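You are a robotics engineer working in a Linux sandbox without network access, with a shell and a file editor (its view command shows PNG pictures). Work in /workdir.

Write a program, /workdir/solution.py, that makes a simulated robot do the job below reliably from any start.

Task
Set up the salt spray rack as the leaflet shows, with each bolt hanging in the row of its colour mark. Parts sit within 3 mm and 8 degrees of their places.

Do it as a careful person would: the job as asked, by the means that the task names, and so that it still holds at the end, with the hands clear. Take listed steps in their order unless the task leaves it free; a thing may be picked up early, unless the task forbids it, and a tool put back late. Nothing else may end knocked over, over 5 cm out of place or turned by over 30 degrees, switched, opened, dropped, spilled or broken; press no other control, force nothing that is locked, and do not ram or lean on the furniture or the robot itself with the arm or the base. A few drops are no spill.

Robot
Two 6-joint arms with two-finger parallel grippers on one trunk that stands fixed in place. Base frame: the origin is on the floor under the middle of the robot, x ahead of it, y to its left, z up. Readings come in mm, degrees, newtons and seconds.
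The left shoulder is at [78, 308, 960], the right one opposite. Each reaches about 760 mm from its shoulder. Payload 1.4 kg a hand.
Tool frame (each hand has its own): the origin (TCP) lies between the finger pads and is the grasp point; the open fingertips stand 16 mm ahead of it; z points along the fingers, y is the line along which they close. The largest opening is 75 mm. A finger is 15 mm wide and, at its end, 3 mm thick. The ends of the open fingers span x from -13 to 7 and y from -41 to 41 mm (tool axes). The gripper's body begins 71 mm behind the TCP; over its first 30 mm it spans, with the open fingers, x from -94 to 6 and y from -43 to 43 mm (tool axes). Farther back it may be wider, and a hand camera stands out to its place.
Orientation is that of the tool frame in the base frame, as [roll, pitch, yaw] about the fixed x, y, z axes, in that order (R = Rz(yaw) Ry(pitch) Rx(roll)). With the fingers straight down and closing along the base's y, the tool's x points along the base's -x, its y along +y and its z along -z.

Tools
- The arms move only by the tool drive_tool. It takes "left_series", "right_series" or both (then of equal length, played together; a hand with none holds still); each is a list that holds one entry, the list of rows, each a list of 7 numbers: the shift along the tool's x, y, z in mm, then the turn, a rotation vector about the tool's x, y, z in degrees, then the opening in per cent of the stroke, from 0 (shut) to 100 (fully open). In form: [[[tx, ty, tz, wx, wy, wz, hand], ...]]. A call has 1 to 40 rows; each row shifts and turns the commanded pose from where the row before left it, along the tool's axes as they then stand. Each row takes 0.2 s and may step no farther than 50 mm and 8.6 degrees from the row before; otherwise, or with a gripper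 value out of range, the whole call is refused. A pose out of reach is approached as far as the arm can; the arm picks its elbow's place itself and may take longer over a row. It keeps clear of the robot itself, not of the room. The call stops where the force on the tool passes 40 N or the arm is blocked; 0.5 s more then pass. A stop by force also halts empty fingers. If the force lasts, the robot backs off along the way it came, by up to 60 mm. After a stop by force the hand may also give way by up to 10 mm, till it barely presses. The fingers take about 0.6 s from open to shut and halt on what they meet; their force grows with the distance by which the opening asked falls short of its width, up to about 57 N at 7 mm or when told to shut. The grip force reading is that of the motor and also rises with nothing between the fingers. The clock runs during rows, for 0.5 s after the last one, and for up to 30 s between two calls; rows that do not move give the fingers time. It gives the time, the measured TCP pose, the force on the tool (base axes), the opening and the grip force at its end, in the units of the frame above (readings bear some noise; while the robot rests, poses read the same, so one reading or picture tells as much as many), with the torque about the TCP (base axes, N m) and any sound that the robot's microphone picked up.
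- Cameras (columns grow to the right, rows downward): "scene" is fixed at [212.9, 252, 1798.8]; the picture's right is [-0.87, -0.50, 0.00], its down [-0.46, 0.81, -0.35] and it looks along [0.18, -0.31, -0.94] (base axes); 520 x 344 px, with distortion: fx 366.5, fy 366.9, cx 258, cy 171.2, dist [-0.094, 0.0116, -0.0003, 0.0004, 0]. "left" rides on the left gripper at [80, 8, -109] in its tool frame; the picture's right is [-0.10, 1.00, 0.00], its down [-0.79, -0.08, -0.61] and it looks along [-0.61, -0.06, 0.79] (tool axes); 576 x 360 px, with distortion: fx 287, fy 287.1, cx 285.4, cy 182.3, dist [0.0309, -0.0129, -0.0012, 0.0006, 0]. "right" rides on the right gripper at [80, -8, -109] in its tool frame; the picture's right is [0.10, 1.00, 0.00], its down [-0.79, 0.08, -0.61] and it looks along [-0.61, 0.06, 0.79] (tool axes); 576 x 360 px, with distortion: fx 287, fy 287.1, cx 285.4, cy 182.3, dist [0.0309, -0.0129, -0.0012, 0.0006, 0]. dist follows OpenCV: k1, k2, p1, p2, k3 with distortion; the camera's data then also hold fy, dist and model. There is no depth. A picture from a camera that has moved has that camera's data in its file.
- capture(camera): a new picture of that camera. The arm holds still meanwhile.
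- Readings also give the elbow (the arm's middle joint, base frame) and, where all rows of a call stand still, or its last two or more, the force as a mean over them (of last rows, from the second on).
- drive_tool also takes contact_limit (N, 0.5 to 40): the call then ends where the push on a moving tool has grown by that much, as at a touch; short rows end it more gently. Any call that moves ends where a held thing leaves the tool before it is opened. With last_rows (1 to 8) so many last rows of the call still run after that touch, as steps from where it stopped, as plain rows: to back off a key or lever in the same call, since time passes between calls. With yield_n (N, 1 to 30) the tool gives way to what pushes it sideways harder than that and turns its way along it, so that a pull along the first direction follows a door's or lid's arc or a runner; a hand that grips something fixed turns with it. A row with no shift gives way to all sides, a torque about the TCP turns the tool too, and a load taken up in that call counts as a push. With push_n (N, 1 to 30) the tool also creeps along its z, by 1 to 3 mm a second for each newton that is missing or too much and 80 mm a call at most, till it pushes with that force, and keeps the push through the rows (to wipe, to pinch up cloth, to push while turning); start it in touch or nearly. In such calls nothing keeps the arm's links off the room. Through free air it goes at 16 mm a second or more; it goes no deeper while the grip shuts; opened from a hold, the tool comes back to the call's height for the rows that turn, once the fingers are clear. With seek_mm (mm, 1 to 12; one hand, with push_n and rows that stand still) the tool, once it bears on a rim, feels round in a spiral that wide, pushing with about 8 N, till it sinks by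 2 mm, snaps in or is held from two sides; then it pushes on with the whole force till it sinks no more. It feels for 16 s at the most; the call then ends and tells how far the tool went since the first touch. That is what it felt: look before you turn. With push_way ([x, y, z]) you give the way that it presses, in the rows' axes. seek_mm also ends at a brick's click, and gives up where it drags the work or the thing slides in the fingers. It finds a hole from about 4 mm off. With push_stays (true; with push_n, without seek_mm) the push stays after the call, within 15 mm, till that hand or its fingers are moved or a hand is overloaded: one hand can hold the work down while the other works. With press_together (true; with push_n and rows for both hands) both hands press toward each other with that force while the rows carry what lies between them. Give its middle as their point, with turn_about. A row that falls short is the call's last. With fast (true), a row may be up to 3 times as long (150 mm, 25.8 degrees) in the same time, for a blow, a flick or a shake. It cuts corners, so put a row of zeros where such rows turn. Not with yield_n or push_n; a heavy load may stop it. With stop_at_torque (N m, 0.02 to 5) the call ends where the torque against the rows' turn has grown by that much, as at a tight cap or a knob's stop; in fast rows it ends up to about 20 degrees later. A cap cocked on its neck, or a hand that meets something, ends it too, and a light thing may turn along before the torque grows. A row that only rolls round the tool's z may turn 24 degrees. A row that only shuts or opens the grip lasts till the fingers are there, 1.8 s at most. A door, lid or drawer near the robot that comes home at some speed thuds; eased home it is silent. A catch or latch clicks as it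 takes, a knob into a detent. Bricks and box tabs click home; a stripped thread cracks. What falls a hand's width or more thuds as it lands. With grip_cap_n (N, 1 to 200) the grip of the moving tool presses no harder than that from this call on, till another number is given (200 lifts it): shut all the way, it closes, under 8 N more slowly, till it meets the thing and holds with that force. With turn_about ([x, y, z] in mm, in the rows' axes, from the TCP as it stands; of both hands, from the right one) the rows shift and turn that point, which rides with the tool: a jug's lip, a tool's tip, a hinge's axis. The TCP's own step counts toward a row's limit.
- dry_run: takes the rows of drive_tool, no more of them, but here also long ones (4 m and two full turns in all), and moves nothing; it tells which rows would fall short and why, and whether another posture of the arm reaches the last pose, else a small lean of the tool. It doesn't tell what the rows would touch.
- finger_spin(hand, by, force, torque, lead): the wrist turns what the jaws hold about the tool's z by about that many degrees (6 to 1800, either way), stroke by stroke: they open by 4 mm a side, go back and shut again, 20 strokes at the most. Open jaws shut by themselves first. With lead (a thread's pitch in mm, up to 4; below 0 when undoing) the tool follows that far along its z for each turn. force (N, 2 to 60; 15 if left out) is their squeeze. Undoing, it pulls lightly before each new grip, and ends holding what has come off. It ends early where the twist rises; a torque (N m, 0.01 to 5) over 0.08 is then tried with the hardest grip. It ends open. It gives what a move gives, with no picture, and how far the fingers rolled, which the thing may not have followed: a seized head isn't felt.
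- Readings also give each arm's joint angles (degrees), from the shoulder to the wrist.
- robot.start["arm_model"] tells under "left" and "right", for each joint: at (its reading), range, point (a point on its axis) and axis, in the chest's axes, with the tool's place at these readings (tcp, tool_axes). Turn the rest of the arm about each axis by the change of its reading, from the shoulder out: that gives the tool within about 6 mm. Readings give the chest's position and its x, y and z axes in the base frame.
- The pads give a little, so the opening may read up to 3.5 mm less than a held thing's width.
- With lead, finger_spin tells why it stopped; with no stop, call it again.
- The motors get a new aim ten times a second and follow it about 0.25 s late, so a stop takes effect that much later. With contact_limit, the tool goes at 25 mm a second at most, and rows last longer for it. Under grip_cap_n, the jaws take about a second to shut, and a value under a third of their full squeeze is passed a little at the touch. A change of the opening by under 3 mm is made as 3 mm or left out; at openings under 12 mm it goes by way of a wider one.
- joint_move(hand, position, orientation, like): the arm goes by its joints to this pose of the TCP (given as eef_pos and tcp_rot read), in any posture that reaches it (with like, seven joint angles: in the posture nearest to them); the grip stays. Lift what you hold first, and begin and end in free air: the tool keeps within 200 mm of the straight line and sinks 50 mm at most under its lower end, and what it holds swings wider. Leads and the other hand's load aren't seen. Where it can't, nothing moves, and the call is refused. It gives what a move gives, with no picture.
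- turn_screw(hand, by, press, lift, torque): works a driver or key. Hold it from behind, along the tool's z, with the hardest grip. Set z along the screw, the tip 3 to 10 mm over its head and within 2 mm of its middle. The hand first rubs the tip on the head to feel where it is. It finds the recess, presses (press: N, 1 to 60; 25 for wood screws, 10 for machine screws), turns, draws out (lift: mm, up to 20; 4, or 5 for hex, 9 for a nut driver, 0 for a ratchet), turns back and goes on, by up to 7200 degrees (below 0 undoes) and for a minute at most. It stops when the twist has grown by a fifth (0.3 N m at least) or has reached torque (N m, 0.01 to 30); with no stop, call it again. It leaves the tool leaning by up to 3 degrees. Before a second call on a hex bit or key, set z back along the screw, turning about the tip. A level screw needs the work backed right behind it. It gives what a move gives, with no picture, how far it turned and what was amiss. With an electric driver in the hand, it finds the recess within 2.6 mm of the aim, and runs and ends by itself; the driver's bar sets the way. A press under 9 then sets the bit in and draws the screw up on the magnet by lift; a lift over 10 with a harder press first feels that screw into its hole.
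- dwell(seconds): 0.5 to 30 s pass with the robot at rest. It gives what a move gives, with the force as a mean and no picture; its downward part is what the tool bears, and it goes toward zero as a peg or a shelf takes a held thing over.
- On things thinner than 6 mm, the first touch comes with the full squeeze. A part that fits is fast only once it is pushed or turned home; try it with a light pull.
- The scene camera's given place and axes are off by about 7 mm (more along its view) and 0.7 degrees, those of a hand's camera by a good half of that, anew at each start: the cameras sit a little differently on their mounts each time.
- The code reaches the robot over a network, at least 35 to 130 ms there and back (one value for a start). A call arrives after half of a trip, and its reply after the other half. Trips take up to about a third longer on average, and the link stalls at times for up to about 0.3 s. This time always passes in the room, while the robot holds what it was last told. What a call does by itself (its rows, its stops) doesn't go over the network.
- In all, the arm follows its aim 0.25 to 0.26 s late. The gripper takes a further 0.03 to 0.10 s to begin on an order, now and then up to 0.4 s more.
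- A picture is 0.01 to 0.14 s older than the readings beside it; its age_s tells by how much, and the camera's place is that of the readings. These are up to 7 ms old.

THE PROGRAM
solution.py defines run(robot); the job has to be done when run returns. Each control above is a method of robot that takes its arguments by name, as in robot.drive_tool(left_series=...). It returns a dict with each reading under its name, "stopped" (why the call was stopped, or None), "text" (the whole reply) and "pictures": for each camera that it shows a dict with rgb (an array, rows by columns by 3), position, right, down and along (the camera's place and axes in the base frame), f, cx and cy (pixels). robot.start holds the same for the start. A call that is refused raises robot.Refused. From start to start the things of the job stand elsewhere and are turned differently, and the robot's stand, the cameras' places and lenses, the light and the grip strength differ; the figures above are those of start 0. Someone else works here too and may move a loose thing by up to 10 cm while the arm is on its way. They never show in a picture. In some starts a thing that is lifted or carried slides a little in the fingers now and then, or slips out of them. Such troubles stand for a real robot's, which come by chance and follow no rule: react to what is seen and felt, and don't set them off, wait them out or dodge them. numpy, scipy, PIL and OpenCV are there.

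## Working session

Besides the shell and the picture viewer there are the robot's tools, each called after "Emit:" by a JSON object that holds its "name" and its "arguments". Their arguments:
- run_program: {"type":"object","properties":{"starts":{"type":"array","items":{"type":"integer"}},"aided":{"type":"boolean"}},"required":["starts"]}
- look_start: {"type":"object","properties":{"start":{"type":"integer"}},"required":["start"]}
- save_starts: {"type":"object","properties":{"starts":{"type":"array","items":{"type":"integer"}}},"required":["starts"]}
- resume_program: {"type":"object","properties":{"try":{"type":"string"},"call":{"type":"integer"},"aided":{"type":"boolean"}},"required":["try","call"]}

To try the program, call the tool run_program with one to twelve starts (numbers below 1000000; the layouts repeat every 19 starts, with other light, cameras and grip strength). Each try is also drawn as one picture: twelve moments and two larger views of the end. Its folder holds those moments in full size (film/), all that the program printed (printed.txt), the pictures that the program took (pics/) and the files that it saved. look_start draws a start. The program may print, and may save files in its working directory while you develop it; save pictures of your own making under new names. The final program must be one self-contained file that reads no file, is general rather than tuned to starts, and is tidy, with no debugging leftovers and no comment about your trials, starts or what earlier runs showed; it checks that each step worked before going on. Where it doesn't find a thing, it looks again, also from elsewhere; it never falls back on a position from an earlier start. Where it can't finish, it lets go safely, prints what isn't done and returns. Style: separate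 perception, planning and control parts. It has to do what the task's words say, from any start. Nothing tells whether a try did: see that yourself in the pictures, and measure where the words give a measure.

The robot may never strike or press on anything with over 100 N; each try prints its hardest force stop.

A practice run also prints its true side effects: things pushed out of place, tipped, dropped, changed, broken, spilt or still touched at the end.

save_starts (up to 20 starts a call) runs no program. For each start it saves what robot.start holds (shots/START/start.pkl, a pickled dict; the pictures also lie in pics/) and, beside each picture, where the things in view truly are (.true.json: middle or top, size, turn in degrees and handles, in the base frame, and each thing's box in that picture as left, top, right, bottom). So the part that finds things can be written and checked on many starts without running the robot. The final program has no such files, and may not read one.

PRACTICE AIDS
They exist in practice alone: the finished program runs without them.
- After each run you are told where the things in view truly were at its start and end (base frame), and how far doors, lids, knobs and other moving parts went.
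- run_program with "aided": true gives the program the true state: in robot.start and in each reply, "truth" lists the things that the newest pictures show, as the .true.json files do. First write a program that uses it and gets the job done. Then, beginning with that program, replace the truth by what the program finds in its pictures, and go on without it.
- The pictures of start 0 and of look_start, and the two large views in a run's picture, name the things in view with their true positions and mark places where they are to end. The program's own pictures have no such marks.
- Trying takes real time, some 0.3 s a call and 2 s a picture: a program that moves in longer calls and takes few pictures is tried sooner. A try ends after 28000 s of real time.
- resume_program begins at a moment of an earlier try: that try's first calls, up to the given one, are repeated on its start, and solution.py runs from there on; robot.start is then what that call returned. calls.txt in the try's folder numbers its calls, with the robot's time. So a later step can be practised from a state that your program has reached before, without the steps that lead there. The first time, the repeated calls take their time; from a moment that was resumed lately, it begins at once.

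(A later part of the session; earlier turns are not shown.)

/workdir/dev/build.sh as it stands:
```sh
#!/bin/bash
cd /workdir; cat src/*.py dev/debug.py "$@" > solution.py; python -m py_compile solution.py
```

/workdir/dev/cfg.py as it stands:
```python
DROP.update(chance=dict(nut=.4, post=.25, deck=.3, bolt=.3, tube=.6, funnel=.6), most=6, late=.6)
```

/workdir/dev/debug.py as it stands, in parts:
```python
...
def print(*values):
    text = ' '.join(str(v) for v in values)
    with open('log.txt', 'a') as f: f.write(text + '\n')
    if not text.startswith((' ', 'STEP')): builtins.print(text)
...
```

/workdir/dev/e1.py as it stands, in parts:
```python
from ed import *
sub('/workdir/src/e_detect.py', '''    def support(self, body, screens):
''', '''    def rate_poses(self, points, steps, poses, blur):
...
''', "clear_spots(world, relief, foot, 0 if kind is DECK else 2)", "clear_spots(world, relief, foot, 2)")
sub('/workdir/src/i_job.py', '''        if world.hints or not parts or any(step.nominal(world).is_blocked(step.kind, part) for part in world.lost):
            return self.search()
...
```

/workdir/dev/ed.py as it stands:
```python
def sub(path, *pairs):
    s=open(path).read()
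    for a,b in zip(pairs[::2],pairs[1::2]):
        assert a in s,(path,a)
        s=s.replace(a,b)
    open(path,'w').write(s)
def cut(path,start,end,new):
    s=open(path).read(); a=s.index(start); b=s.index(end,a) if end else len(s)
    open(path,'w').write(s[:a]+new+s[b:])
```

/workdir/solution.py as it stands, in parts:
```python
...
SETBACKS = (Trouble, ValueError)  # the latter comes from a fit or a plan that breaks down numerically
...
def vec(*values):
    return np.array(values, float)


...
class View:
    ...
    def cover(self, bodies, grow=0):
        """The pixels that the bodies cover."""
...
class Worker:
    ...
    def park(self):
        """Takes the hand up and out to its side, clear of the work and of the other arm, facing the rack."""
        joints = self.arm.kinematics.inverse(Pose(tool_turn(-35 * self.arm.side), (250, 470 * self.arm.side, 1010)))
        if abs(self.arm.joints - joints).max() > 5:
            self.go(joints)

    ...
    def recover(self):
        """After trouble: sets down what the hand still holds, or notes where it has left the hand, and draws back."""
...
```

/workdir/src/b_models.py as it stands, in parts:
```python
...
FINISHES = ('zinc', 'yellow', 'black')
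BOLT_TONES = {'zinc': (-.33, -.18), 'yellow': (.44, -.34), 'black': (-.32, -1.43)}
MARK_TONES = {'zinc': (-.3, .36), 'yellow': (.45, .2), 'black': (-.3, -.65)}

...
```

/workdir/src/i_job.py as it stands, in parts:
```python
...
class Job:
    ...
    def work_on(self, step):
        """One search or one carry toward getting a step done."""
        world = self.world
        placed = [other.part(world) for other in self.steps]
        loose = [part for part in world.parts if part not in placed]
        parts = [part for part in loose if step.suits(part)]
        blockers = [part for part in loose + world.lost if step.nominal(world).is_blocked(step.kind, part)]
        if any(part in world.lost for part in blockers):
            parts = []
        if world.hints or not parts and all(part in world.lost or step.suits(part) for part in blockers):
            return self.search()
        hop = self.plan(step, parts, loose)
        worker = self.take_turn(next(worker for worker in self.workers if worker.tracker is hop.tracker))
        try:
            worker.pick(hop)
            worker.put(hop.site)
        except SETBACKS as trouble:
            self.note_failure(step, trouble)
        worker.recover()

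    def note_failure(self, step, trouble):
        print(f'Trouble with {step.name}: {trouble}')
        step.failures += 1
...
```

Emit:
{"name": "run_program", "arguments": {"starts": [206,207,208,209,210,211]}}

```text
start 206: the program ran to its end; ended at 657 s after 411 calls; force stops 0; side effects: none; picture: runs/031_start206/film.png
truly, at the start (base frame, mm): plated sample nut middle [371.0, -352.0, 754.0], turned 17.0 degrees; plated sample nut middle [390.0, -85.0, 759.0], turned -147.0 degrees; rack post middle [430.0, 365.0, 792.0], turned -90.0 degrees; rack post middle [430.0, 313.0, 792.0], turned -90.0 degrees; rack post middle [430.0, 261.0, 792.0], turned -90.0 degrees; rack post middle [430.0, 209.0, 792.0], turned -90.0 degrees; rack deck middle [560.0, 290.0, 775.0], turned -90.0 degrees; zinc sample bolt middle [677.0, -152.0, 770.0], turned 108.0 degrees; zinc sample bolt middle [359.0, -245.0, 770.0], turned -166.0 degrees; yellow sample bolt middle [668.0, -85.0, 770.0], turned -122.0 degrees; yellow sample bolt middle [621.0, -344.0, 782.0], turned -155.0 degrees; black sample bolt middle [619.0, -244.0, 782.0], turned 100.0 degrees; black sample bolt middle [409.0, -152.0, 782.0], turned 2.0 degrees; fog collector tube middle [697.0, -292.0, 756.0], turned -91.0 degrees; fog collector funnel middle [469.0, -424.0, 764.0], turned 166.0 degrees; orange cloth middle [629.0, -482.0, 761.0], its own corners [[696.0, -455.0, 757.0], [676.0, -567.0, 762.0], [683.0, -511.0, 792.0], [592.0, -396.0, 741.0]], 22% lying open
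truly, at the end (base frame, mm): plated sample nut middle [475.0, -103.0, 775.0], turned -29.0 degrees; plated sample nut middle [475.0, -58.0, 775.0], turned -150.0 degrees; rack post middle [555.0, 137.0, 796.0], turned -120.0 degrees; rack post middle [467.0, -13.0, 796.0], turned -121.0 degrees; rack post middle [467.0, 137.0, 796.0], turned -105.0 degrees; rack post middle [555.0, -12.0, 796.0], turned -106.0 degrees; rack deck middle [511.0, 62.0, 839.0], turned -90.0 degrees; zinc sample bolt middle [477.0, 107.0, 812.0], turned 150.0 degrees; zinc sample bolt middle [546.0, 107.0, 812.0], turned -149.0 degrees; yellow sample bolt middle [478.0, 62.0, 812.0], turned -89.0 degrees; yellow sample bolt middle [545.0, 62.0, 812.0], turned -150.0 degrees; black sample bolt middle [546.0, 17.0, 812.0], turned 151.0 degrees; black sample bolt middle [477.0, 17.0, 812.0], turned 30.0 degrees; fog collector tube middle [538.0, -83.0, 799.0], turned -110.0 degrees; fog collector funnel middle [538.0, -83.0, 854.0], turned -149.0 degrees
Trouble with a nut: the nut is not where it was
The rack is set up.

start 207: the program ran to its end; ended at 561 s after 338 calls; force stops 0; side effects: none; picture: runs/031_start207/film.png
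truly, at the start (base frame, mm): plated sample nut middle [603.0, -161.0, 759.0], turned -115.0 degrees; plated sample nut middle [651.0, -251.0, 753.0], turned -1.0 degrees; rack post middle [430.0, 315.0, 792.0], turned -90.0 degrees; rack post middle [430.0, 263.0, 792.0], turned -90.0 degrees; rack post middle [430.0, 211.0, 792.0], turned -90.0 degrees; rack post middle [430.0, 159.0, 792.0], turned -90.0 degrees; rack deck middle [560.0, 240.0, 775.0], turned -90.0 degrees; zinc sample bolt middle [345.0, -174.0, 770.0], turned -171.0 degrees; zinc sample bolt middle [468.0, -268.0, 782.0], turned -164.0 degrees; yellow sample bolt middle [682.0, -151.0, 770.0], turned -2.0 degrees; yellow sample bolt middle [449.0, -474.0, 770.0], turned 113.0 degrees; black sample bolt middle [392.0, -140.0, 782.0], turned -81.0 degrees; black sample bolt middle [342.0, -376.0, 770.0], turned 31.0 degrees; fog collector tube middle [669.0, -324.0, 782.0], turned -133.0 degrees; fog collector funnel middle [348.0, -263.0, 764.0], turned 71.0 degrees; orange cloth middle [629.0, -532.0, 761.0], its own corners [[696.0, -505.0, 757.0], [676.0, -617.0, 762.0], [683.0, -561.0, 792.0], [592.0, -446.0, 741.0]], 22% lying open
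truly, at the end (base frame, mm): plated sample nut middle [473.0, -109.0, 775.0], turned -150.0 degrees; plated sample nut middle [474.0, -154.0, 775.0], turned 30.0 degrees; rack post middle [466.0, -63.0, 796.0], turned -135.0 degrees; rack post middle [466.0, 87.0, 796.0], turned -120.0 degrees; rack post middle [554.0, 87.0, 796.0], turned -104.0 degrees; rack post middle [554.0, -63.0, 796.0], turned -120.0 degrees; rack deck middle [510.0, 12.0, 839.0], turned -90.0 degrees; zinc sample bolt middle [545.0, 57.0, 812.0], turned -149.0 degrees; zinc sample bolt middle [476.0, 56.0, 812.0], turned -90.0 degrees; yellow sample bolt middle [477.0, 12.0, 812.0], turned 32.0 degrees; yellow sample bolt middle [544.0, 12.0, 812.0], turned 150.0 degrees; black sample bolt middle [545.0, -33.0, 812.0], turned -33.0 degrees; black sample bolt middle [477.0, -33.0, 812.0], turned 91.0 degrees; fog collector tube middle [538.0, -133.0, 799.0], turned -118.0 degrees; fog collector funnel middle [539.0, -132.0, 854.0], turned 58.0 degrees
The rack is set up.

start 208: the program ran to its end; ended at 605 s after 362 calls; force stops 0; side effects: none; picture: runs/031_start208/film.png
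truly, at the start (base frame, mm): plated sample nut middle [362.0, -297.0, 759.0], turned 77.0 degrees; plated sample nut middle [594.0, -377.0, 747.0], turned 162.0 degrees; rack post middle [330.0, 265.0, 792.0], turned -90.0 degrees; rack post middle [330.0, 213.0, 792.0], turned -90.0 degrees; rack post middle [330.0, 161.0, 792.0], turned -90.0 degrees; rack post middle [330.0, 109.0, 792.0], turned -90.0 degrees; rack deck middle [460.0, 190.0, 775.0], turned -90.0 degrees; zinc sample bolt middle [237.0, -230.0, 770.0], turned 30.0 degrees; zinc sample bolt middle [519.0, -278.0, 782.0], turned 159.0 degrees; yellow sample bolt middle [494.0, -435.0, 782.0], turned 107.0 degrees; yellow sample bolt middle [255.0, -336.0, 770.0], turned 31.0 degrees; black sample bolt middle [610.0, -345.0, 750.0], turned 102.0 degrees; black sample bolt middle [584.0, -428.0, 770.0], turned 83.0 degrees; fog collector tube middle [241.0, -458.0, 782.0], turned 31.0 degrees; fog collector funnel middle [335.0, -445.0, 778.0], turned -90.0 degrees; salt spray rack base middle [410.0, -85.0, 770.0], turned -90.0 degrees
truly, at the end (base frame, mm): plated sample nut middle [374.0, -159.0, 775.0], turned 90.0 degrees; plated sample nut middle [375.0, -204.0, 775.0], turned 91.0 degrees; rack post middle [366.0, 37.0, 796.0], turned -122.0 degrees; rack post middle [366.0, -113.0, 796.0], turned -135.0 degrees; rack post middle [454.0, 37.0, 796.0], turned -90.0 degrees; rack post middle [454.0, -113.0, 796.0], turned -122.0 degrees; rack deck middle [411.0, -38.0, 839.0], turned -90.0 degrees; zinc sample bolt middle [376.0, 7.0, 812.0], turned 91.0 degrees; zinc sample bolt middle [444.0, 8.0, 812.0], turned -145.0 degrees; yellow sample bolt middle [444.0, -37.0, 812.0],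 turned 151.0 degrees; yellow sample bolt middle [377.0, -38.0, 812.0], turned 32.0 degrees; black sample bolt middle [376.0, -83.0, 812.0], turned 90.0 degrees; black sample bolt middle [445.0, -83.0, 812.0], turned 150.0 degrees; fog collector tube middle [438.0, -183.0, 799.0], turned 91.0 degrees; fog collector funnel middle [438.0, -183.0, 854.0], turned -45.0 degrees; orange cloth middle [529.0, -582.0, 761.0], its own corners [[596.0, -555.0, 757.0], [576.0, -667.0, 762.0], [583.0, -611.0, 792.0], [492.0, -496.0, 741.0]], 22% lying open
The rack is set up.

start 209: the program ran to its end; ended at 723 s after 442 calls; force stops 0; side effects: none; picture: runs/031_start209/film.png
truly, at the start (base frame, mm): plated sample nut middle [679.0, -213.0, 747.0], turned 103.0 degrees; plated sample nut middle [578.0, -465.0, 759.0], turned -10.0 degrees; rack post middle [430.0, 265.0, 792.0], turned -90.0 degrees; rack post middle [430.0, 213.0, 792.0], turned -90.0 degrees; rack post middle [430.0, 161.0, 792.0], turned -90.0 degrees; rack post middle [430.0, 109.0, 792.0], turned -90.0 degrees; rack deck middle [560.0, 190.0, 775.0], turned -90.0 degrees; zinc sample bolt middle [633.0, -351.0, 782.0], turned 69.0 degrees; zinc sample bolt middle [477.0, -347.0, 782.0], turned 123.0 degrees; yellow sample bolt middle [365.0, -192.0, 770.0], turned -142.0 degrees; yellow sample bolt middle [458.0, -270.0, 782.0], turned -101.0 degrees; black sample bolt middle [655.0, -453.0, 770.0], turned -39.0 degrees; black sample bolt middle [363.0, -467.0, 770.0], turned -67.0 degrees; fog collector tube middle [318.0, -358.0, 756.0], turned -94.0 degrees; fog collector funnel middle [471.0, -503.0, 764.0], turned 76.0 degrees
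truly, at the end (base frame, mm): plated sample nut middle [475.0, -203.0, 775.0], turned 149.0 degrees; plated sample nut middle [475.0, -158.0, 775.0], turned -31.0 degrees; rack post middle [467.0, 38.0, 796.0], turned -120.0 degrees; rack post middle [555.0, 38.0, 796.0], turned -106.0 degrees; rack post middle [467.0, -113.0, 796.0], turned -121.0 degrees; rack post middle [555.0, -112.0, 796.0], turned -105.0 degrees; rack deck middle [511.0, -38.0, 839.0], turned -90.0 degrees; zinc sample bolt middle [544.0, 7.0, 812.0], turned 149.0 degrees; zinc sample bolt middle [477.0, 7.0, 812.0], turned -149.0 degrees; yellow sample bolt middle [476.0, -38.0, 812.0], turned -150.0 degrees; yellow sample bolt middle [545.0, -38.0, 812.0], turned -90.0 degrees; black sample bolt middle [477.0, -83.0, 812.0], turned 31.0 degrees; black sample bolt middle [545.0, -83.0, 812.0], turned -29.0 degrees; fog collector tube middle [539.0, -183.0, 799.0], turned 175.0 degrees; fog collector funnel middle [538.0, -183.0, 854.0], turned 106.0 degrees
Trouble with a nut: the nut is not where it was
Trouble with the deck: a move was stopped: stopped in row 6 (left hand): the held thing left the tool; the commanded pose is now the measured one
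The rack is set up.

start 210: the program ran to its end; ended at 558 s after 329 calls; force stops 0; side effects: none; picture: runs/031_start210/film.png
truly, at the start (base frame, mm): plated sample nut middle [515.0, -461.0, 759.0], turned -25.0 degrees; plated sample nut middle [356.0, -188.0, 747.0], turned -143.0 degrees; rack post middle [430.0, 265.0, 792.0], turned -90.0 degrees; rack post middle [430.0, 213.0, 792.0], turned -90.0 degrees; rack post middle [430.0, 161.0, 792.0], turned -90.0 degrees; rack post middle [430.0, 109.0, 792.0], turned -90.0 degrees; rack deck middle [560.0, 190.0, 775.0], turned -90.0 degrees; zinc sample bolt middle [353.0, -305.0, 770.0], turned -13.0 degrees; zinc sample bolt middle [679.0, -228.0, 770.0], turned 15.0 degrees; yellow sample bolt middle [467.0, -496.0, 770.0], turned 75.0 degrees; yellow sample bolt middle [694.0, -325.0, 770.0], turned -178.0 degrees; black sample bolt middle [481.0, -289.0, 782.0], turned -117.0 degrees; black sample bolt middle [412.0, -206.0, 782.0], turned 42.0 degrees; fog collector tube middle [353.0, -240.0, 782.0], turned 8.0 degrees; fog collector funnel middle [390.0, -477.0, 776.0], turned 125.0 degrees; salt spray rack work board middle [510.0, -85.0, 761.0], turned -90.0 degrees
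truly, at the end (base frame, mm): plated sample nut middle [475.0, -158.0, 775.0], turned -30.0 degrees; plated sample nut middle [474.0, -202.0, 775.0], turned 30.0 degrees; rack post middle [554.0, 38.0, 796.0], turned -120.0 degrees; rack post middle [466.0, 38.0, 796.0], turned -105.0 degrees; rack post middle [466.0, -113.0, 796.0], turned -121.0 degrees; rack post middle [554.0, -112.0, 796.0], turned -120.0 degrees; rack deck middle [510.0, -37.0, 839.0], turned -90.0 degrees; zinc sample bolt middle [544.0, 8.0, 812.0], turned -29.0 degrees; zinc sample bolt middle [476.0, 7.0, 812.0], turned 91.0 degrees; yellow sample bolt middle [545.0, -37.0, 812.0], turned 92.0 degrees; yellow sample bolt middle [477.0, -38.0, 812.0], turned -90.0 degrees; black sample bolt middle [477.0, -83.0, 812.0], turned -90.0 degrees; black sample bolt middle [545.0, -82.0, 812.0], turned 91.0 degrees; fog collector tube middle [538.0, -183.0, 799.0], turned 9.0 degrees; fog collector funnel middle [539.0, -183.0, 854.0], turned 170.0 degrees
The rack is set up.

start 211: the program ran to its end; ended at 519 s after 308 calls; force stops 0; side effects: none; picture: runs/031_start211/film.png
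truly, at the start (base frame, mm): plated sample nut middle [558.0, -280.0, 747.0], turned -137.0 degrees; plated sample nut middle [392.0, -583.0, 747.0], turned -32.0 degrees; rack post middle [330.0, 215.0, 792.0], turned -90.0 degrees; rack post middle [330.0, 163.0, 792.0], turned -90.0 degrees; rack post middle [330.0, 111.0, 792.0], turned -90.0 degrees; rack post middle [330.0, 59.0, 792.0], turned -90.0 degrees; rack deck middle [460.0, 140.0, 775.0], turned -90.0 degrees; zinc sample bolt middle [259.0, -491.0, 770.0], turned 132.0 degrees; zinc sample bolt middle [338.0, -322.0, 782.0], turned -155.0 degrees; yellow sample bolt middle [254.0, -327.0, 770.0], turned 61.0 degrees; yellow sample bolt middle [536.0, -464.0, 782.0], turned 66.0 degrees; black sample bolt middle [550.0, -354.0, 770.0], turned -18.0 degrees; black sample bolt middle [250.0, -389.0, 770.0], turned -64.0 degrees; fog collector tube middle [284.0, -237.0, 794.0], turned 170.0 degrees; fog collector funnel middle [335.0, -495.0, 778.0], turned -90.0 degrees; salt spray rack base middle [410.0, -135.0, 770.0], turned -90.0 degrees
truly, at the end (base frame, mm): plated sample nut middle [374.0, -255.0, 775.0], turned -150.0 degrees; plated sample nut middle [375.0, -209.0, 775.0], turned 90.0 degrees; rack post middle [366.0, -13.0, 796.0], turned -121.0 degrees; rack post middle [454.0, -13.0, 796.0], turned -104.0 degrees; rack post middle [366.0, -164.0, 796.0], turned -135.0 degrees; rack post middle [454.0, -163.0, 796.0], turned -120.0 degrees; rack deck middle [410.0, -89.0, 839.0], turned -90.0 degrees; zinc sample bolt middle [376.0, -44.0, 812.0], turned -148.0 degrees; zinc sample bolt middle [444.0, -44.0, 812.0], turned -89.0 degrees; yellow sample bolt middle [376.0,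 -89.0, 812.0], turned 30.0 degrees; yellow sample bolt middle [444.0, -89.0, 812.0], turned 92.0 degrees; black sample bolt middle [376.0, -133.0, 812.0], turned -30.0 degrees; black sample bolt middle [444.0, -133.0, 812.0], turned -30.0 degrees; fog collector tube middle [437.0, -233.0, 799.0], turned 155.0 degrees; fog collector funnel middle [437.0, -233.0, 854.0], turned -58.0 degrees; orange cloth middle [529.0, -632.0, 761.0], its own corners [[596.0, -605.0, 757.0], [576.0, -717.0, 762.0], [583.0, -661.0, 792.0], [492.0, -546.0, 741.0]], 22% lying open
The rack is set up.
```

Emit:
{"name": "run_program", "arguments": {"starts": [212,213,214,215,216,217,218]}}

```text
start 212: the program ran to its end; ended at 631 s after 370 calls; force stops 0; side effects: none; picture: runs/032_start212/film.png
truly, at the start (base frame, mm): plated sample nut middle [310.0, -444.0, 752.0], turned -88.0 degrees; plated sample nut middle [608.0, -412.0, 752.0], turned -83.0 degrees; rack post middle [380.0, 265.0, 792.0], turned -90.0 degrees; rack post middle [380.0, 213.0, 792.0], turned -90.0 degrees; rack post middle [380.0, 161.0, 792.0], turned -90.0 degrees; rack post middle [380.0, 109.0, 792.0], turned -90.0 degrees; rack deck middle [510.0, 190.0, 775.0], turned -90.0 degrees; zinc sample bolt middle [495.0, -453.0, 782.0], turned 8.0 degrees; zinc sample bolt middle [371.0, -194.0, 782.0], turned 92.0 degrees; yellow sample bolt middle [445.0, -392.0, 782.0], turned -168.0 degrees; yellow sample bolt middle [277.0, -479.0, 750.0], turned 86.0 degrees; black sample bolt middle [314.0, -261.0, 750.0], turned 163.0 degrees; black sample bolt middle [625.0, -467.0, 770.0], turned -25.0 degrees; fog collector tube middle [431.0, -316.0, 794.0], turned 38.0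 degrees; fog collector funnel middle [604.0, -273.0, 764.0], turned 133.0 degrees; salt spray rack base middle [460.0, -85.0, 770.0], turned -90.0 degrees
truly, at the end (base frame, mm): plated sample nut middle [425.0, -159.0, 775.0], turned -90.0 degrees; plated sample nut middle [425.0, -203.0, 775.0], turned -150.0 degrees; rack post middle [416.0, 37.0, 796.0], turned -124.0 degrees; rack post middle [504.0, 37.0, 796.0], turned -103.0 degrees; rack post middle [416.0, -113.0, 796.0], turned -104.0 degrees; rack post middle [504.0, -113.0, 796.0], turned -120.0 degrees; rack deck middle [460.0, -38.0, 839.0], turned -90.0 degrees; zinc sample bolt middle [494.0, 6.0, 812.0], turned 89.0 degrees; zinc sample bolt middle [426.0, 7.0, 812.0], turned 151.0 degrees; yellow sample bolt middle [495.0, -38.0, 812.0], turned -149.0 degrees; yellow sample bolt middle [426.0, -38.0, 812.0], turned 32.0 degrees; black sample bolt middle [426.0, -83.0, 812.0], turned -149.0 degrees; black sample bolt middle [494.0, -84.0, 812.0], turned 30.0 degrees; fog collector tube middle [487.0, -182.0, 799.0], turned 53.0 degrees; fog collector funnel middle [487.0, -183.0, 854.0], turned 147.0 degrees; orange cloth middle [579.0, -582.0, 761.0], its own corners [[646.0, -555.0, 757.0], [626.0, -667.0, 762.0], [633.0, -611.0, 792.0], [542.0, -496.0, 741.0]], 22% lying open
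The rack is set up.

start 213: the program ran to its end; ended at 600 s after 366 calls; force stops 0; side effects: none; picture: runs/032_start213/film.png
truly, at the start (base frame, mm): plated sample nut middle [409.0, -514.0, 747.0], turned -89.0 degrees; plated sample nut middle [346.0, -444.0, 759.0], turned -164.0 degrees; rack post middle [380.0, 265.0, 792.0], turned -90.0 degrees; rack post middle [380.0, 213.0, 792.0], turned -90.0 degrees; rack post middle [380.0, 161.0, 792.0], turned -90.0 degrees; rack post middle [380.0, 109.0, 792.0], turned -90.0 degrees; rack deck middle [510.0, 190.0, 775.0], turned -90.0 degrees; zinc sample bolt middle [526.0, -255.0, 782.0], turned 95.0 degrees; zinc sample bolt middle [621.0, -378.0, 770.0], turned 27.0 degrees; yellow sample bolt middle [531.0, -478.0, 760.0], turned -3.0 degrees; yellow sample bolt middle [605.0, -435.0, 770.0], turned -12.0 degrees; black sample bolt middle [290.0, -391.0, 770.0], turned 153.0 degrees; black sample bolt middle [343.0, -220.0, 782.0], turned 45.0 degrees; fog collector tube middle [295.0, -236.0, 782.0], turned 91.0 degrees; fog collector funnel middle [607.0, -248.0, 764.0], turned -127.0 degrees; salt spray rack base middle [460.0, -85.0, 770.0], turned -90.0 degrees
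truly, at the end (base frame, mm): plated sample nut middle [425.0, -159.0, 775.0], turned -30.0 degrees; plated sample nut middle [424.0, -204.0, 775.0], turned -150.0 degrees; rack post middle [416.0, -113.0, 796.0], turned -134.0 degrees; rack post middle [505.0, 37.0, 796.0], turned -104.0 degrees; rack post middle [416.0, 37.0, 796.0], turned -107.0 degrees; rack post middle [504.0, -113.0, 796.0], turned -120.0 degrees; rack deck middle [460.0, -38.0, 839.0], turned -90.0 degrees; zinc sample bolt middle [494.0, 6.0, 812.0], turned 151.0 degrees; zinc sample bolt middle [426.0, 7.0, 812.0], turned 91.0 degrees; yellow sample bolt middle [427.0, -38.0, 812.0], turned 150.0 degrees; yellow sample bolt middle [495.0, -38.0, 812.0], turned 31.0 degrees; black sample bolt middle [427.0, -84.0, 812.0], turned 150.0 degrees; black sample bolt middle [494.0, -83.0, 812.0], turned 30.0 degrees; fog collector tube middle [488.0, -183.0, 799.0], turned 91.0 degrees; fog collector funnel middle [488.0, -182.0, 854.0], turned -112.0 degrees; orange cloth middle [580.0, -583.0, 760.0], its own corners [[646.0, -556.0, 756.0], [626.0, -667.0, 762.0], [633.0, -611.0, 792.0], [543.0, -504.0, 741.0]], 21% lying open
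The rack is set up.

start 214: the program ran to its end; ended at 518 s after 327 calls; force stops 0; side effects: none; picture: runs/032_start214/film.png
truly, at the start (base frame, mm): plated sample nut middle [436.0, -368.0, 747.0], turned -96.0 degrees; plated sample nut middle [573.0, -39.0, 759.0], turned -156.0 degrees; rack post middle [380.0, 415.0, 792.0], turned -90.0 degrees; rack post middle [380.0, 363.0, 792.0], turned -90.0 degrees; rack post middle [380.0, 311.0, 792.0], turned -90.0 degrees; rack post middle [380.0, 259.0, 792.0], turned -90.0 degrees; rack deck middle [510.0, 340.0, 775.0], turned -90.0 degrees; zinc sample bolt middle [291.0, -253.0, 770.0], turned 93.0 degrees; zinc sample bolt middle [292.0, -127.0, 770.0], turned 170.0 degrees; yellow sample bolt middle [354.0, -66.0, 782.0], turned -46.0 degrees; yellow sample bolt middle [538.0, -110.0, 782.0], turned -68.0 degrees; black sample bolt middle [600.0, -221.0, 770.0], turned -155.0 degrees; black sample bolt middle [554.0, -301.0, 782.0], turned -88.0 degrees; fog collector tube middle [347.0, -205.0, 794.0], turned -4.0 degrees; fog collector funnel middle [294.0, -322.0, 764.0], turned 158.0 degrees; salt spray rack base middle [460.0, 65.0, 770.0], turned -90.0 degrees
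truly, at the end (base frame, mm): plated sample nut middle [425.0, -8.0, 775.0], turned 150.0 degrees; plated sample nut middle [425.0, -53.0, 775.0], turned 152.0 degrees; rack post middle [504.0, 187.0, 796.0], turned -120.0 degrees; rack post middle [416.0, 37.0, 796.0], turned -150.0 degrees; rack post middle [505.0, 37.0, 796.0], turned -121.0 degrees; rack post middle [416.0, 188.0, 796.0], turned -90.0 degrees; rack deck middle [460.0, 112.0, 839.0], turned -90.0 degrees; zinc sample bolt middle [426.0, 157.0, 812.0], turned 148.0 degrees; zinc sample bolt middle [494.0, 157.0, 812.0], turned -151.0 degrees; yellow sample bolt middle [493.0, 112.0, 812.0], turned 31.0 degrees; yellow sample bolt middle [426.0, 112.0, 812.0], turned -30.0 degrees; black sample bolt middle [426.0, 67.0, 812.0], turned -89.0 degrees; black sample bolt middle [495.0, 67.0, 812.0], turned -31.0 degrees; fog collector tube middle [488.0, -32.0, 799.0], turned 11.0 degrees; fog collector funnel middle [489.0, -31.0, 854.0], turned 129.0 degrees; orange cloth middle [579.0, -432.0, 761.0], its own corners [[646.0, -405.0, 757.0], [626.0, -517.0, 762.0], [633.0, -461.0, 792.0], [542.0, -346.0, 741.0]], 22% lying open
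The rack is set up.

start 215: the program ran to its end; ended at 595 s after 374 calls; force stops 0; side effects: none; picture: runs/032_start215/film.png
truly, at the start (base frame, mm): plated sample nut middle [507.0, -509.0, 759.0], turned 80.0 degrees; plated sample nut middle [321.0, -499.0, 754.0], turned -147.0 degrees; rack post middle [380.0, 215.0, 792.0], turned -90.0 degrees; rack post middle [380.0, 163.0, 792.0], turned -90.0 degrees; rack post middle [380.0, 111.0, 792.0], turned -90.0 degrees; rack post middle [380.0, 59.0, 792.0], turned -90.0 degrees; rack deck middle [510.0, 140.0, 775.0], turned -90.0 degrees; zinc sample bolt middle [449.0, -583.0, 770.0], turned -156.0 degrees; zinc sample bolt middle [607.0, -267.0, 770.0], turned 147.0 degrees; yellow sample bolt middle [438.0, -391.0, 782.0], turned 6.0 degrees; yellow sample bolt middle [456.0, -444.0, 782.0], turned 65.0 degrees; black sample bolt middle [443.0, -313.0, 782.0], turned 141.0 degrees; black sample bolt middle [601.0, -476.0, 770.0], turned -112.0 degrees; fog collector tube middle [268.0, -310.0, 756.0], turned -93.0 degrees; fog collector funnel middle [277.0, -424.0, 760.0], turned 76.0 degrees; salt spray rack work board middle [460.0, -135.0, 761.0], turned -90.0 degrees
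truly, at the end (base frame, mm): plated sample nut middle [425.0, -208.0, 775.0], turned -150.0 degrees; plated sample nut middle [424.0, -254.0, 775.0], turned -151.0 degrees; rack post middle [416.0, -13.0, 796.0], turned -120.0 degrees; rack post middle [416.0, -163.0, 796.0], turned -135.0 degrees; rack post middle [504.0, -13.0, 796.0], turned -120.0 degrees; rack post middle [504.0, -163.0, 796.0], turned -120.0 degrees; rack deck middle [460.0, -88.0, 839.0], turned -90.0 degrees; zinc sample bolt middle [426.0, -43.0, 812.0], turned -90.0 degrees; zinc sample bolt middle [494.0, -43.0, 812.0], turned -146.0 degrees; yellow sample bolt middle [426.0, -87.0, 812.0], turned 29.0 degrees; black sample bolt middle [494.0, -133.0, 812.0], turned 151.0 degrees; black sample bolt middle [426.0, -133.0, 812.0], turned -90.0 degrees; fog collector tube middle [488.0, -233.0, 799.0], turned 143.0 degrees; fog collector funnel middle [488.0, -233.0, 854.0], turned -13.0 degrees; orange cloth middle [579.0, -632.0, 761.0], its own corners [[646.0, -605.0, 757.0], [626.0, -717.0, 762.0], [633.0, -661.0, 792.0], [542.0, -546.0, 741.0]], 22% lying open; salt spray rack work board middle [460.0, -135.0, 761.0], turned -90.0 degrees
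The rack is set up.

start 216: the program crashed; ended at 498 s after 280 calls; force stops 0; side effects: none; picture: runs/032_start216/film.png
truly, at the start (base frame, mm): plated sample nut middle [308.0, -172.0, 759.0], turned -109.0 degrees; plated sample nut middle [489.0, -124.0, 759.0], turned 59.0 degrees; rack post middle [280.0, 365.0, 792.0], turned -90.0 degrees; rack post middle [280.0, 313.0, 792.0], turned -90.0 degrees; rack post middle [280.0, 261.0, 792.0], turned -90.0 degrees; rack post middle [280.0, 209.0, 792.0], turned -90.0 degrees; rack deck middle [410.0, 290.0, 775.0], turned -90.0 degrees; zinc sample bolt middle [369.0, -343.0, 782.0], turned -16.0 degrees; zinc sample bolt middle [548.0, -241.0, 750.0], turned 40.0 degrees; yellow sample bolt middle [189.0, -163.0, 770.0], turned 135.0 degrees; yellow sample bolt middle [240.0, -423.0, 770.0], turned -123.0 degrees; black sample bolt middle [337.0, -240.0, 782.0], turned -87.0 degrees; black sample bolt middle [338.0, -417.0, 770.0], turned 128.0 degrees; fog collector tube middle [513.0, -321.0, 782.0], turned 42.0 degrees; fog collector funnel middle [203.0, -312.0, 764.0], turned -15.0 degrees; salt spray rack base middle [360.0, 15.0, 770.0], turned -90.0 degrees
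truly, at the end (base frame, mm): plated sample nut middle [325.0, -60.0, 775.0], turned -150.0 degrees; plated sample nut middle [325.0, -104.0, 775.0], turned 90.0 degrees; rack post middle [404.0, -13.0, 796.0], turned -150.0 degrees; rack post middle [316.0, 137.0, 796.0], turned -120.0 degrees; rack post middle [317.0, -14.0, 796.0], turned -121.0 degrees; rack post middle [404.0, 136.0, 796.0], turned -105.0 degrees; rack deck middle [360.0, 61.0, 839.0], turned -90.0 degrees; zinc sample bolt middle [394.0, 106.0, 812.0], turned 31.0 degrees; zinc sample bolt middle [326.0, 106.0, 812.0], turned 149.0 degrees; yellow sample bolt middle [189.0, -163.0, 770.0], turned 135.0 degrees; yellow sample bolt middle [394.0, 62.0, 812.0], turned -30.0 degrees; black sample bolt middle [337.0, -240.0, 782.0], turned -87.0 degrees; black sample bolt middle [338.0, -417.0, 770.0], turned 128.0 degrees; fog collector tube middle [513.0, -321.0, 782.0], turned 42.0 degrees; fog collector funnel middle [203.0, -312.0, 764.0], turned -15.0 degrees; salt spray rack base middle [360.0, 15.0, 770.0], turned -90.0 degrees
Trouble with a nut: the nut is not where it was
Trouble with a yellow bolt: the bolt is not where it was
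Traceback (most recent call last):
  File "solution.py", line 2394, in run
    Job(robot, board).run()
    ~~~~~~~~~~~~~~~~~~~~~^^
  File "solution.py", line 2370, in run
    self.build()
    ~~~~~~~~~~^^
  File "solution.py", line 2362, in build
    self.work_on(step)
    ~~~~~~~~~~~~^^^^^^
  File "solution.py", line 2335, in work_on
    return self.search()
           ~~~~~~~~~~~^^
  File "solution.py", line 2302, in search
    self.digest(self.survey(left if y > 60 else right, (x - 105, x + 105, y - 105, y + 105), 5, 260), 0)
    ~~~~~~~~~~~^^^^^^^^^^^^^^^^^^^^^^^^^^^^^^^^^^^^^^^^^^^^^^^^^^^^^^^^^^^^^^^^^^^^^^^^^^^^^^^^^^^^^^^^^
  File "solution.py", line 2278, in digest
    doubts = world.discover(views, self.berths(), thorough=bool(self.steps))
  File "solution.py", line 1436, in discover
    self.adopt([guess], views)
    ~~~~~~~~~~^^^^^^^^^^^^^^^^
  File "solution.py", line 1458, in adopt
    finishes = sort_by_tone([seen for _, seen in tones], open_, BOLT_TONES)
  File "solution.py", line 1297, in sort_by_tone
    costs = [norm(seen - typical[finish]) ** 2 for seen in tones for finish in finishes]
                  ~~~~~^~~~~~~~~~~~~~~~~
TypeError: unsupported operand type(s) for -: 'tuple' and 'tuple'

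start 217: the program ran to its end; ended at 547 s after 338 calls; force stops 0; side effects: none; picture: runs/032_start217/film.png
truly, at the start (base frame, mm): plated sample nut middle [260.0, -394.0, 747.0], turned 89.0 degrees; plated sample nut middle [574.0, -184.0, 747.0], turned -119.0 degrees; rack post middle [330.0, 265.0, 792.0], turned -90.0 degrees; rack post middle [330.0, 213.0, 792.0], turned -90.0 degrees; rack post middle [330.0, 161.0, 792.0], turned -90.0 degrees; rack post middle [330.0, 109.0, 792.0], turned -90.0 degrees; rack deck middle [460.0, 190.0, 775.0], turned -90.0 degrees; zinc sample bolt middle [511.0, -193.0, 782.0], turned 25.0 degrees; zinc sample bolt middle [264.0, -343.0, 770.0], turned -115.0 degrees; yellow sample bolt middle [237.0, -268.0, 770.0], turned 81.0 degrees; yellow sample bolt middle [391.0, -511.0, 770.0], turned 79.0 degrees; black sample bolt middle [589.0, -406.0, 770.0], turned 48.0 degrees; black sample bolt middle [321.0, -505.0, 770.0], turned -146.0 degrees; fog collector tube middle [237.0, -453.0, 782.0], turned 11.0 degrees; fog collector funnel middle [558.0, -286.0, 764.0], turned -109.0 degrees; salt spray rack base middle [410.0, -85.0, 770.0], turned -90.0 degrees
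truly, at the end (base frame, mm): plated sample nut middle [373.0, -203.0, 775.0], turned 90.0 degrees; plated sample nut middle [374.0, -158.0, 775.0], turned -150.0 degrees; rack post middle [366.0, 37.0, 796.0], turned -133.0 degrees; rack post middle [454.0, 37.0, 796.0], turned -106.0 degrees; rack post middle [366.0, -113.0, 796.0], turned -105.0 degrees; rack post middle [454.0, -113.0, 796.0], turned -120.0 degrees; rack deck middle [410.0, -38.0, 839.0], turned -90.0 degrees; zinc sample bolt middle [444.0, 7.0, 812.0], turned 93.0 degrees; zinc sample bolt middle [376.0, 8.0, 812.0], turned -30.0 degrees; yellow sample bolt middle [376.0, -38.0, 812.0], turned 32.0 degrees; yellow sample bolt middle [444.0, -38.0, 812.0], turned 90.0 degrees; black sample bolt middle [375.0, -83.0, 812.0], turned 92.0 degrees; black sample bolt middle [443.0, -84.0, 812.0], turned -30.0 degrees; fog collector tube middle [438.0, -183.0, 799.0], turned 57.0 degrees; fog collector funnel middle [438.0, -182.0, 854.0], turned -94.0 degrees; orange cloth middle [529.0, -582.0, 761.0], its own corners [[596.0, -555.0, 757.0], [576.0, -667.0, 762.0], [583.0, -611.0, 792.0], [492.0, -496.0, 741.0]], 22% lying open
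Trouble with the deck: a move was stopped: stopped in row 6 (left hand): the held thing left the tool; the commanded pose is now the measured one
The rack is set up.

start 218: the program ran to its end; ended at 589 s after 354 calls; force stops 0; side effects: none; picture: runs/032_start218/film.png
truly, at the start (base frame, mm): plated sample nut middle [490.0, -409.0, 747.0], turned 21.0 degrees; plated sample nut middle [354.0, -269.0, 747.0], turned 164.0 degrees; rack post middle [430.0, 365.0, 792.0], turned -90.0 degrees; rack post middle [430.0, 313.0, 792.0], turned -90.0 degrees; rack post middle [430.0, 261.0, 792.0], turned -90.0 degrees; rack post middle [430.0, 209.0, 792.0], turned -90.0 degrees; rack deck middle [560.0, 290.0, 775.0], turned -90.0 degrees; zinc sample bolt middle [429.0, -243.0, 782.0], turned -146.0 degrees; zinc sample bolt middle [493.0, -308.0, 782.0], turned 91.0 degrees; yellow sample bolt middle [652.0, -311.0, 770.0], turned -88.0 degrees; yellow sample bolt middle [413.0, -404.0, 770.0], turned -68.0 degrees; black sample bolt middle [686.0, -255.0, 770.0], turned 82.0 degrees; black sample bolt middle [504.0, -361.0, 782.0], turned 92.0 degrees; fog collector tube middle [334.0, -206.0, 756.0], turned 119.0 degrees; fog collector funnel middle [653.0, -157.0, 764.0], turned 78.0 degrees; orange cloth middle [629.0, -482.0, 761.0], its own corners [[696.0, -455.0, 757.0], [676.0, -567.0, 762.0], [683.0, -511.0, 792.0], [592.0, -396.0, 741.0]], 22% lying open
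truly, at the end (base frame, mm): plated sample nut middle [475.0, -58.0, 775.0], turned -150.0 degrees; plated sample nut middle [475.0, -103.0, 775.0], turned -150.0 degrees; rack post middle [467.0, -13.0, 796.0], turned -150.0 degrees; rack post middle [555.0, 138.0, 796.0], turned -105.0 degrees; rack post middle [467.0, 138.0, 796.0], turned -120.0 degrees; rack post middle [555.0, -12.0, 796.0], turned -106.0 degrees; rack deck middle [511.0, 63.0, 839.0], turned -90.0 degrees; zinc sample bolt middle [545.0, 108.0, 812.0], turned -151.0 degrees; zinc sample bolt middle [476.0, 108.0, 812.0], turned 150.0 degrees; yellow sample bolt middle [477.0, 63.0, 812.0], turned -30.0 degrees; yellow sample bolt middle [544.0, 63.0, 812.0], turned -30.0 degrees; black sample bolt middle [477.0, 17.0, 812.0], turned 150.0 degrees; black sample bolt middle [545.0, 18.0, 812.0], turned 152.0 degrees; fog collector tube middle [539.0, -83.0, 799.0], turned 26.0 degrees; fog collector funnel middle [538.0, -82.0, 854.0], turned 92.0 degrees
The rack is set up.
```

```bash
cd /workdir; python - <<'E'
import cv2
im=cv2.imread('runs/032_start215/film/'+sorted(__import__('os').listdir('runs/032_start215/film'))[-1]); print(im.shape)
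f=cv2.imread('runs/032_start215/film.png')
cv2.imwrite('v/a.png',cv2.resize(f[600:1000,:640],None,fx=2,fy=2,interpolation=cv2.INTER_CUBIC))
E
ls runs/032_start215/pics | tail -12
```

```text
(400, 640, 3)
401_right.json
401_right.png
405_right.json
405_right.png
408_right.json
408_right.png
410_right.json
410_right.png
412_right.json
412_right.png
414_right.json
414_right.png
```

View /workdir/v/a.png

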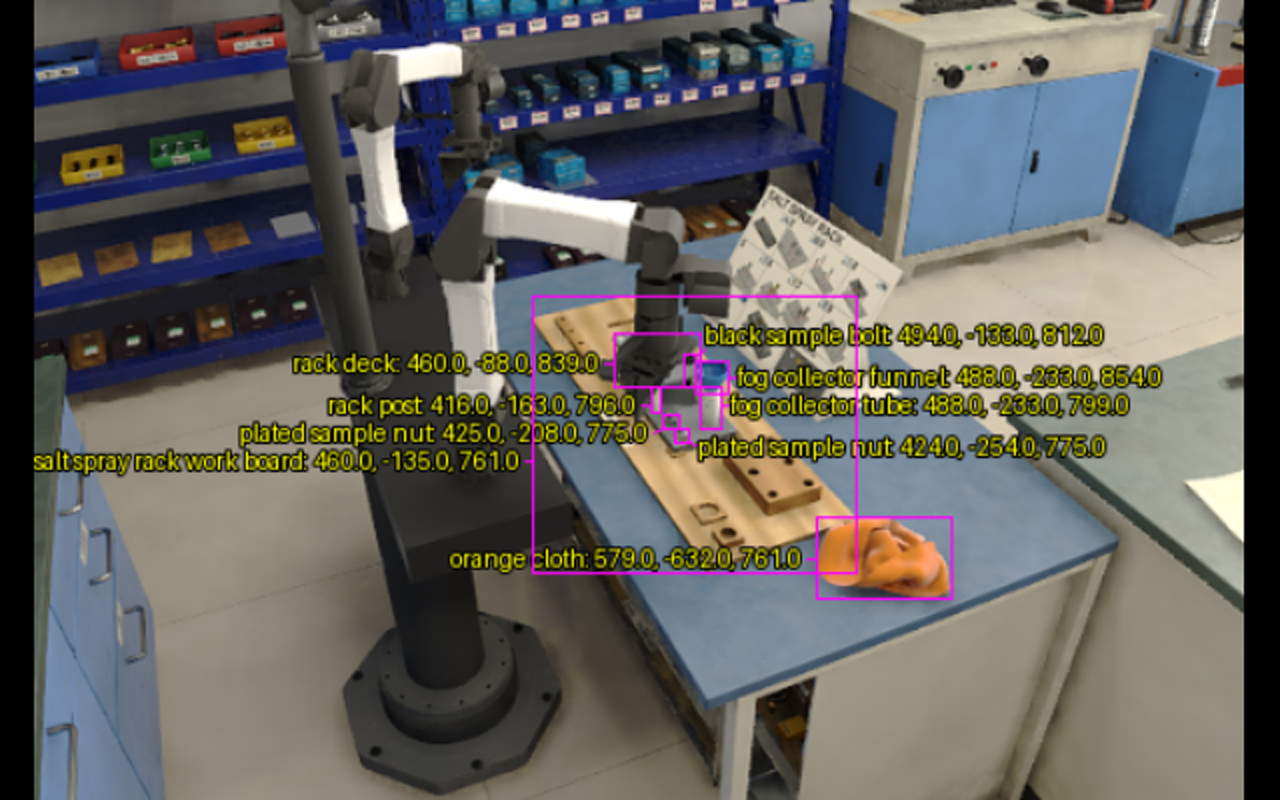

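```bash
cd /workdir; tail -12 runs/032_start215/calls.txt | cut -c1-400; cat runs/032_start215/printed.txt; echo; tail -4 runs/032_start214/calls.txt | cut -c1-300; python - <<'E'
import cv2,os,numpy as np
d='runs/032_start215/'
a=[cv2.imread(d+'film/'+f) for f in sorted(os.listdir(d+'film'))[-2:]]
b=[cv2.resize(cv2.imread(d+f'pics/{n}_right.png')[::-1,::-1],(640,400)) for n in (408,410,412,414)]
cv2.imwrite('v/a.png',np.vstack([np.hstack(a),np.hstack(b[:2]),np.hstack(b[2:])]))
E
```

```text
363 580.1 s drive_tool
364 580.1 s capture
365 583.8 s drive_tool
366 585.2 s drive_tool
367 585.3 s capture
368 587.2 s drive_tool
369 587.3 s capture
370 589.9 s drive_tool
371 590.0 s capture
372 591.9 s drive_tool
373 592.0 s capture
374 595.4 s drive_tool
The rack is set up.

324 511.9 s capture
325 514.0 s drive_tool
326 514.1 s capture
327 518.0 s drive_tool
```

View /workdir/v/a.png

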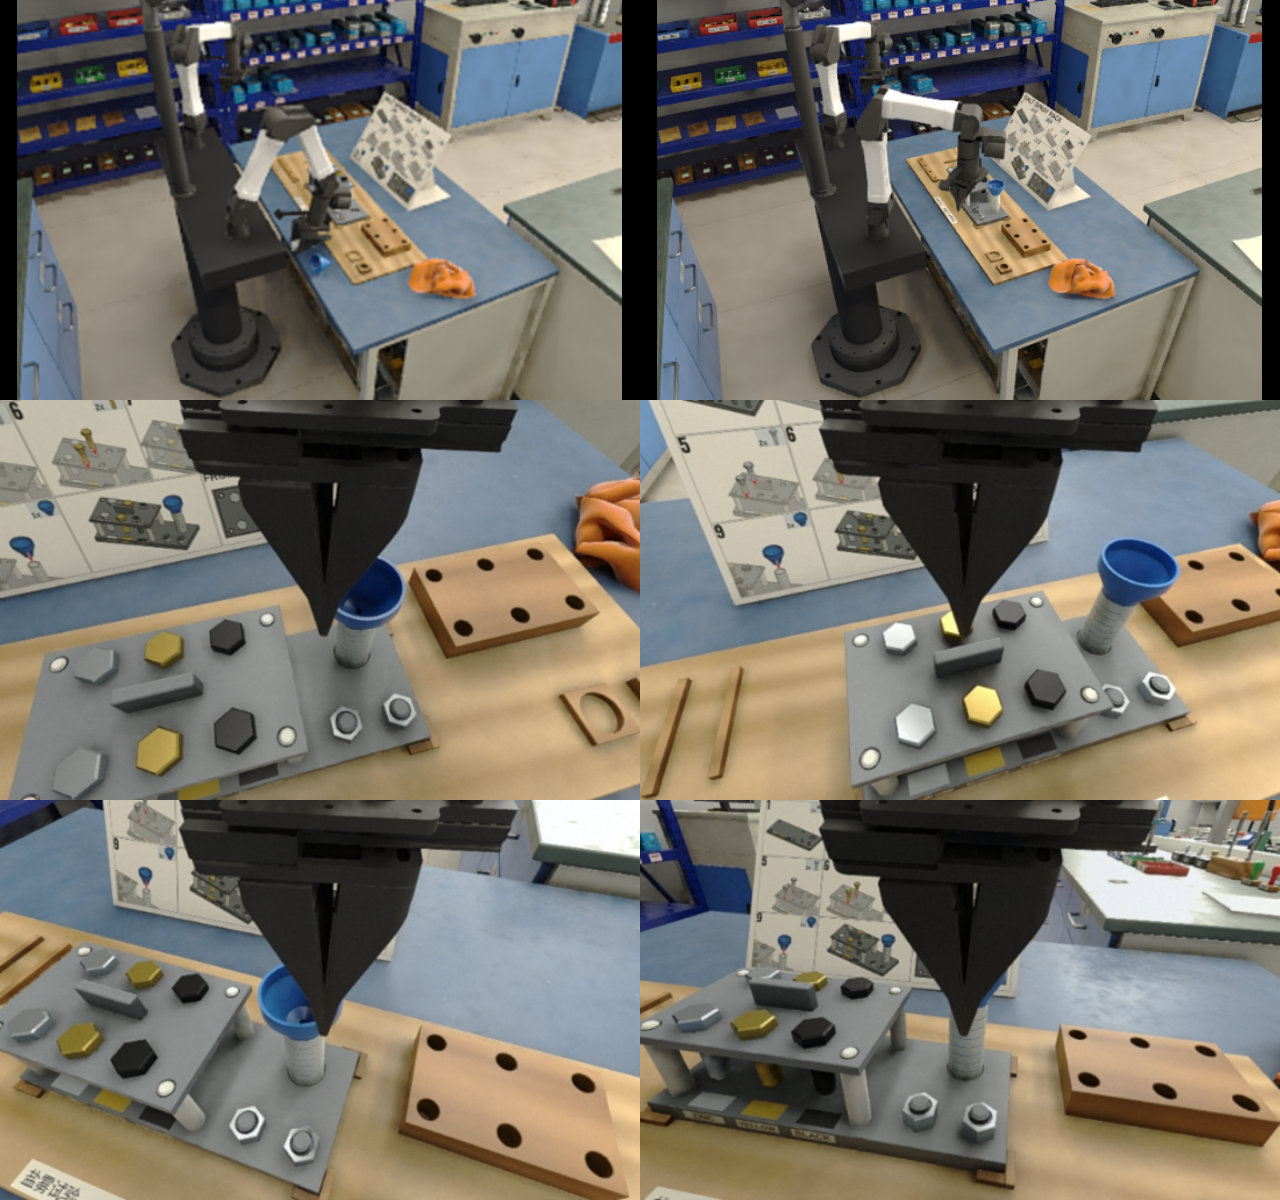

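```bash
cd /workdir/dev; python - <<'E'
from ed import *
S='/workdir/src/'
sub(S+'b_models.py',"BOLT_TONES = {'zinc': (-.33, -.18), 'yellow': (.44, -.34), 'black': (-.32, -1.43)}","BOLT_TONES = {'zinc': vec(-.33, -.18), 'yellow': vec(.44, -.34), 'black': vec(-.32, -1.43)}",
"MARK_TONES = {'zinc': (-.3, .36), 'yellow': (.45, .2), 'black': (-.3, -.65)}","MARK_TONES = {'zinc': vec(-.3, .36), 'yellow': vec(.45, .2), 'black': vec(-.3, -.65)}")
sub(S+'i_job.py','''        except SETBACKS as trouble:
            print('Giving up:', trouble)
        for worker in self.workers:
            try:
                worker.park()
''','''        except Exception as error:  # whatever ends the work, the hands are still emptied and parked
            print('Giving up:', repr(error))
            import traceback; print(traceback.format_exc())  # DEBUG
        for worker in self.workers:
            try:
                worker.recover()
                worker.park()
''')
E
cat > cover.py <<'E'


import sys as _sys
_hit = open('cover.txt', 'a', buffering=1)
def _line(code, line):
    if code.co_filename.endswith('solution.py'): _hit.write(f'{line}\n')
    return _sys.monitoring.DISABLE
_sys.monitoring.use_tool_id(1, 'cover')
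_sys.monitoring.register_callback(1, _sys.monitoring.events.LINE, _line)
_sys.monitoring.set_events(1, _sys.monitoring.events.LINE)
E
cat > uncovered.py <<'E'
import sys,glob,ast
hit=set()
for d in sys.argv[1:]:
    for run in glob.glob(f'/workdir/runs/{d}_start*'):
        L=open(run+'/solution.py').read().split('\n')
        hit|={(L[int(n)-1].strip(),L[int(n)-2].strip()) for n in open(run+'/cover.txt')}
src=open(run+'/solution.py').read(); L=src.split('\n')
for f in ast.walk(ast.parse(src)):
    if isinstance(f,ast.FunctionDef):
        for s in ast.walk(f):
            if isinstance(s,ast.stmt) and s is not f and not(isinstance(s,ast.Expr) and isinstance(s.value,ast.Constant)):
                if not any((L[n-1].strip(),L[n-2].strip()) in hit for n in range(s.lineno,(s.body[0].lineno if hasattr(s,'body') and s.body[0].lineno>s.lineno else s.end_lineno+1))): print(f.name,s.lineno,L[s.lineno-1].strip()[:110])
E
echo "DROP.update(chance=dict(nut=.3, post=.15, deck=.3, bolt=.3, tube=.5, funnel=.5), most=4, late=.6)" > cfg.py
cd ..; bash dev/build.sh dev/drops.py dev/cfg.py dev/cover.py
```

```text
(no output)
```

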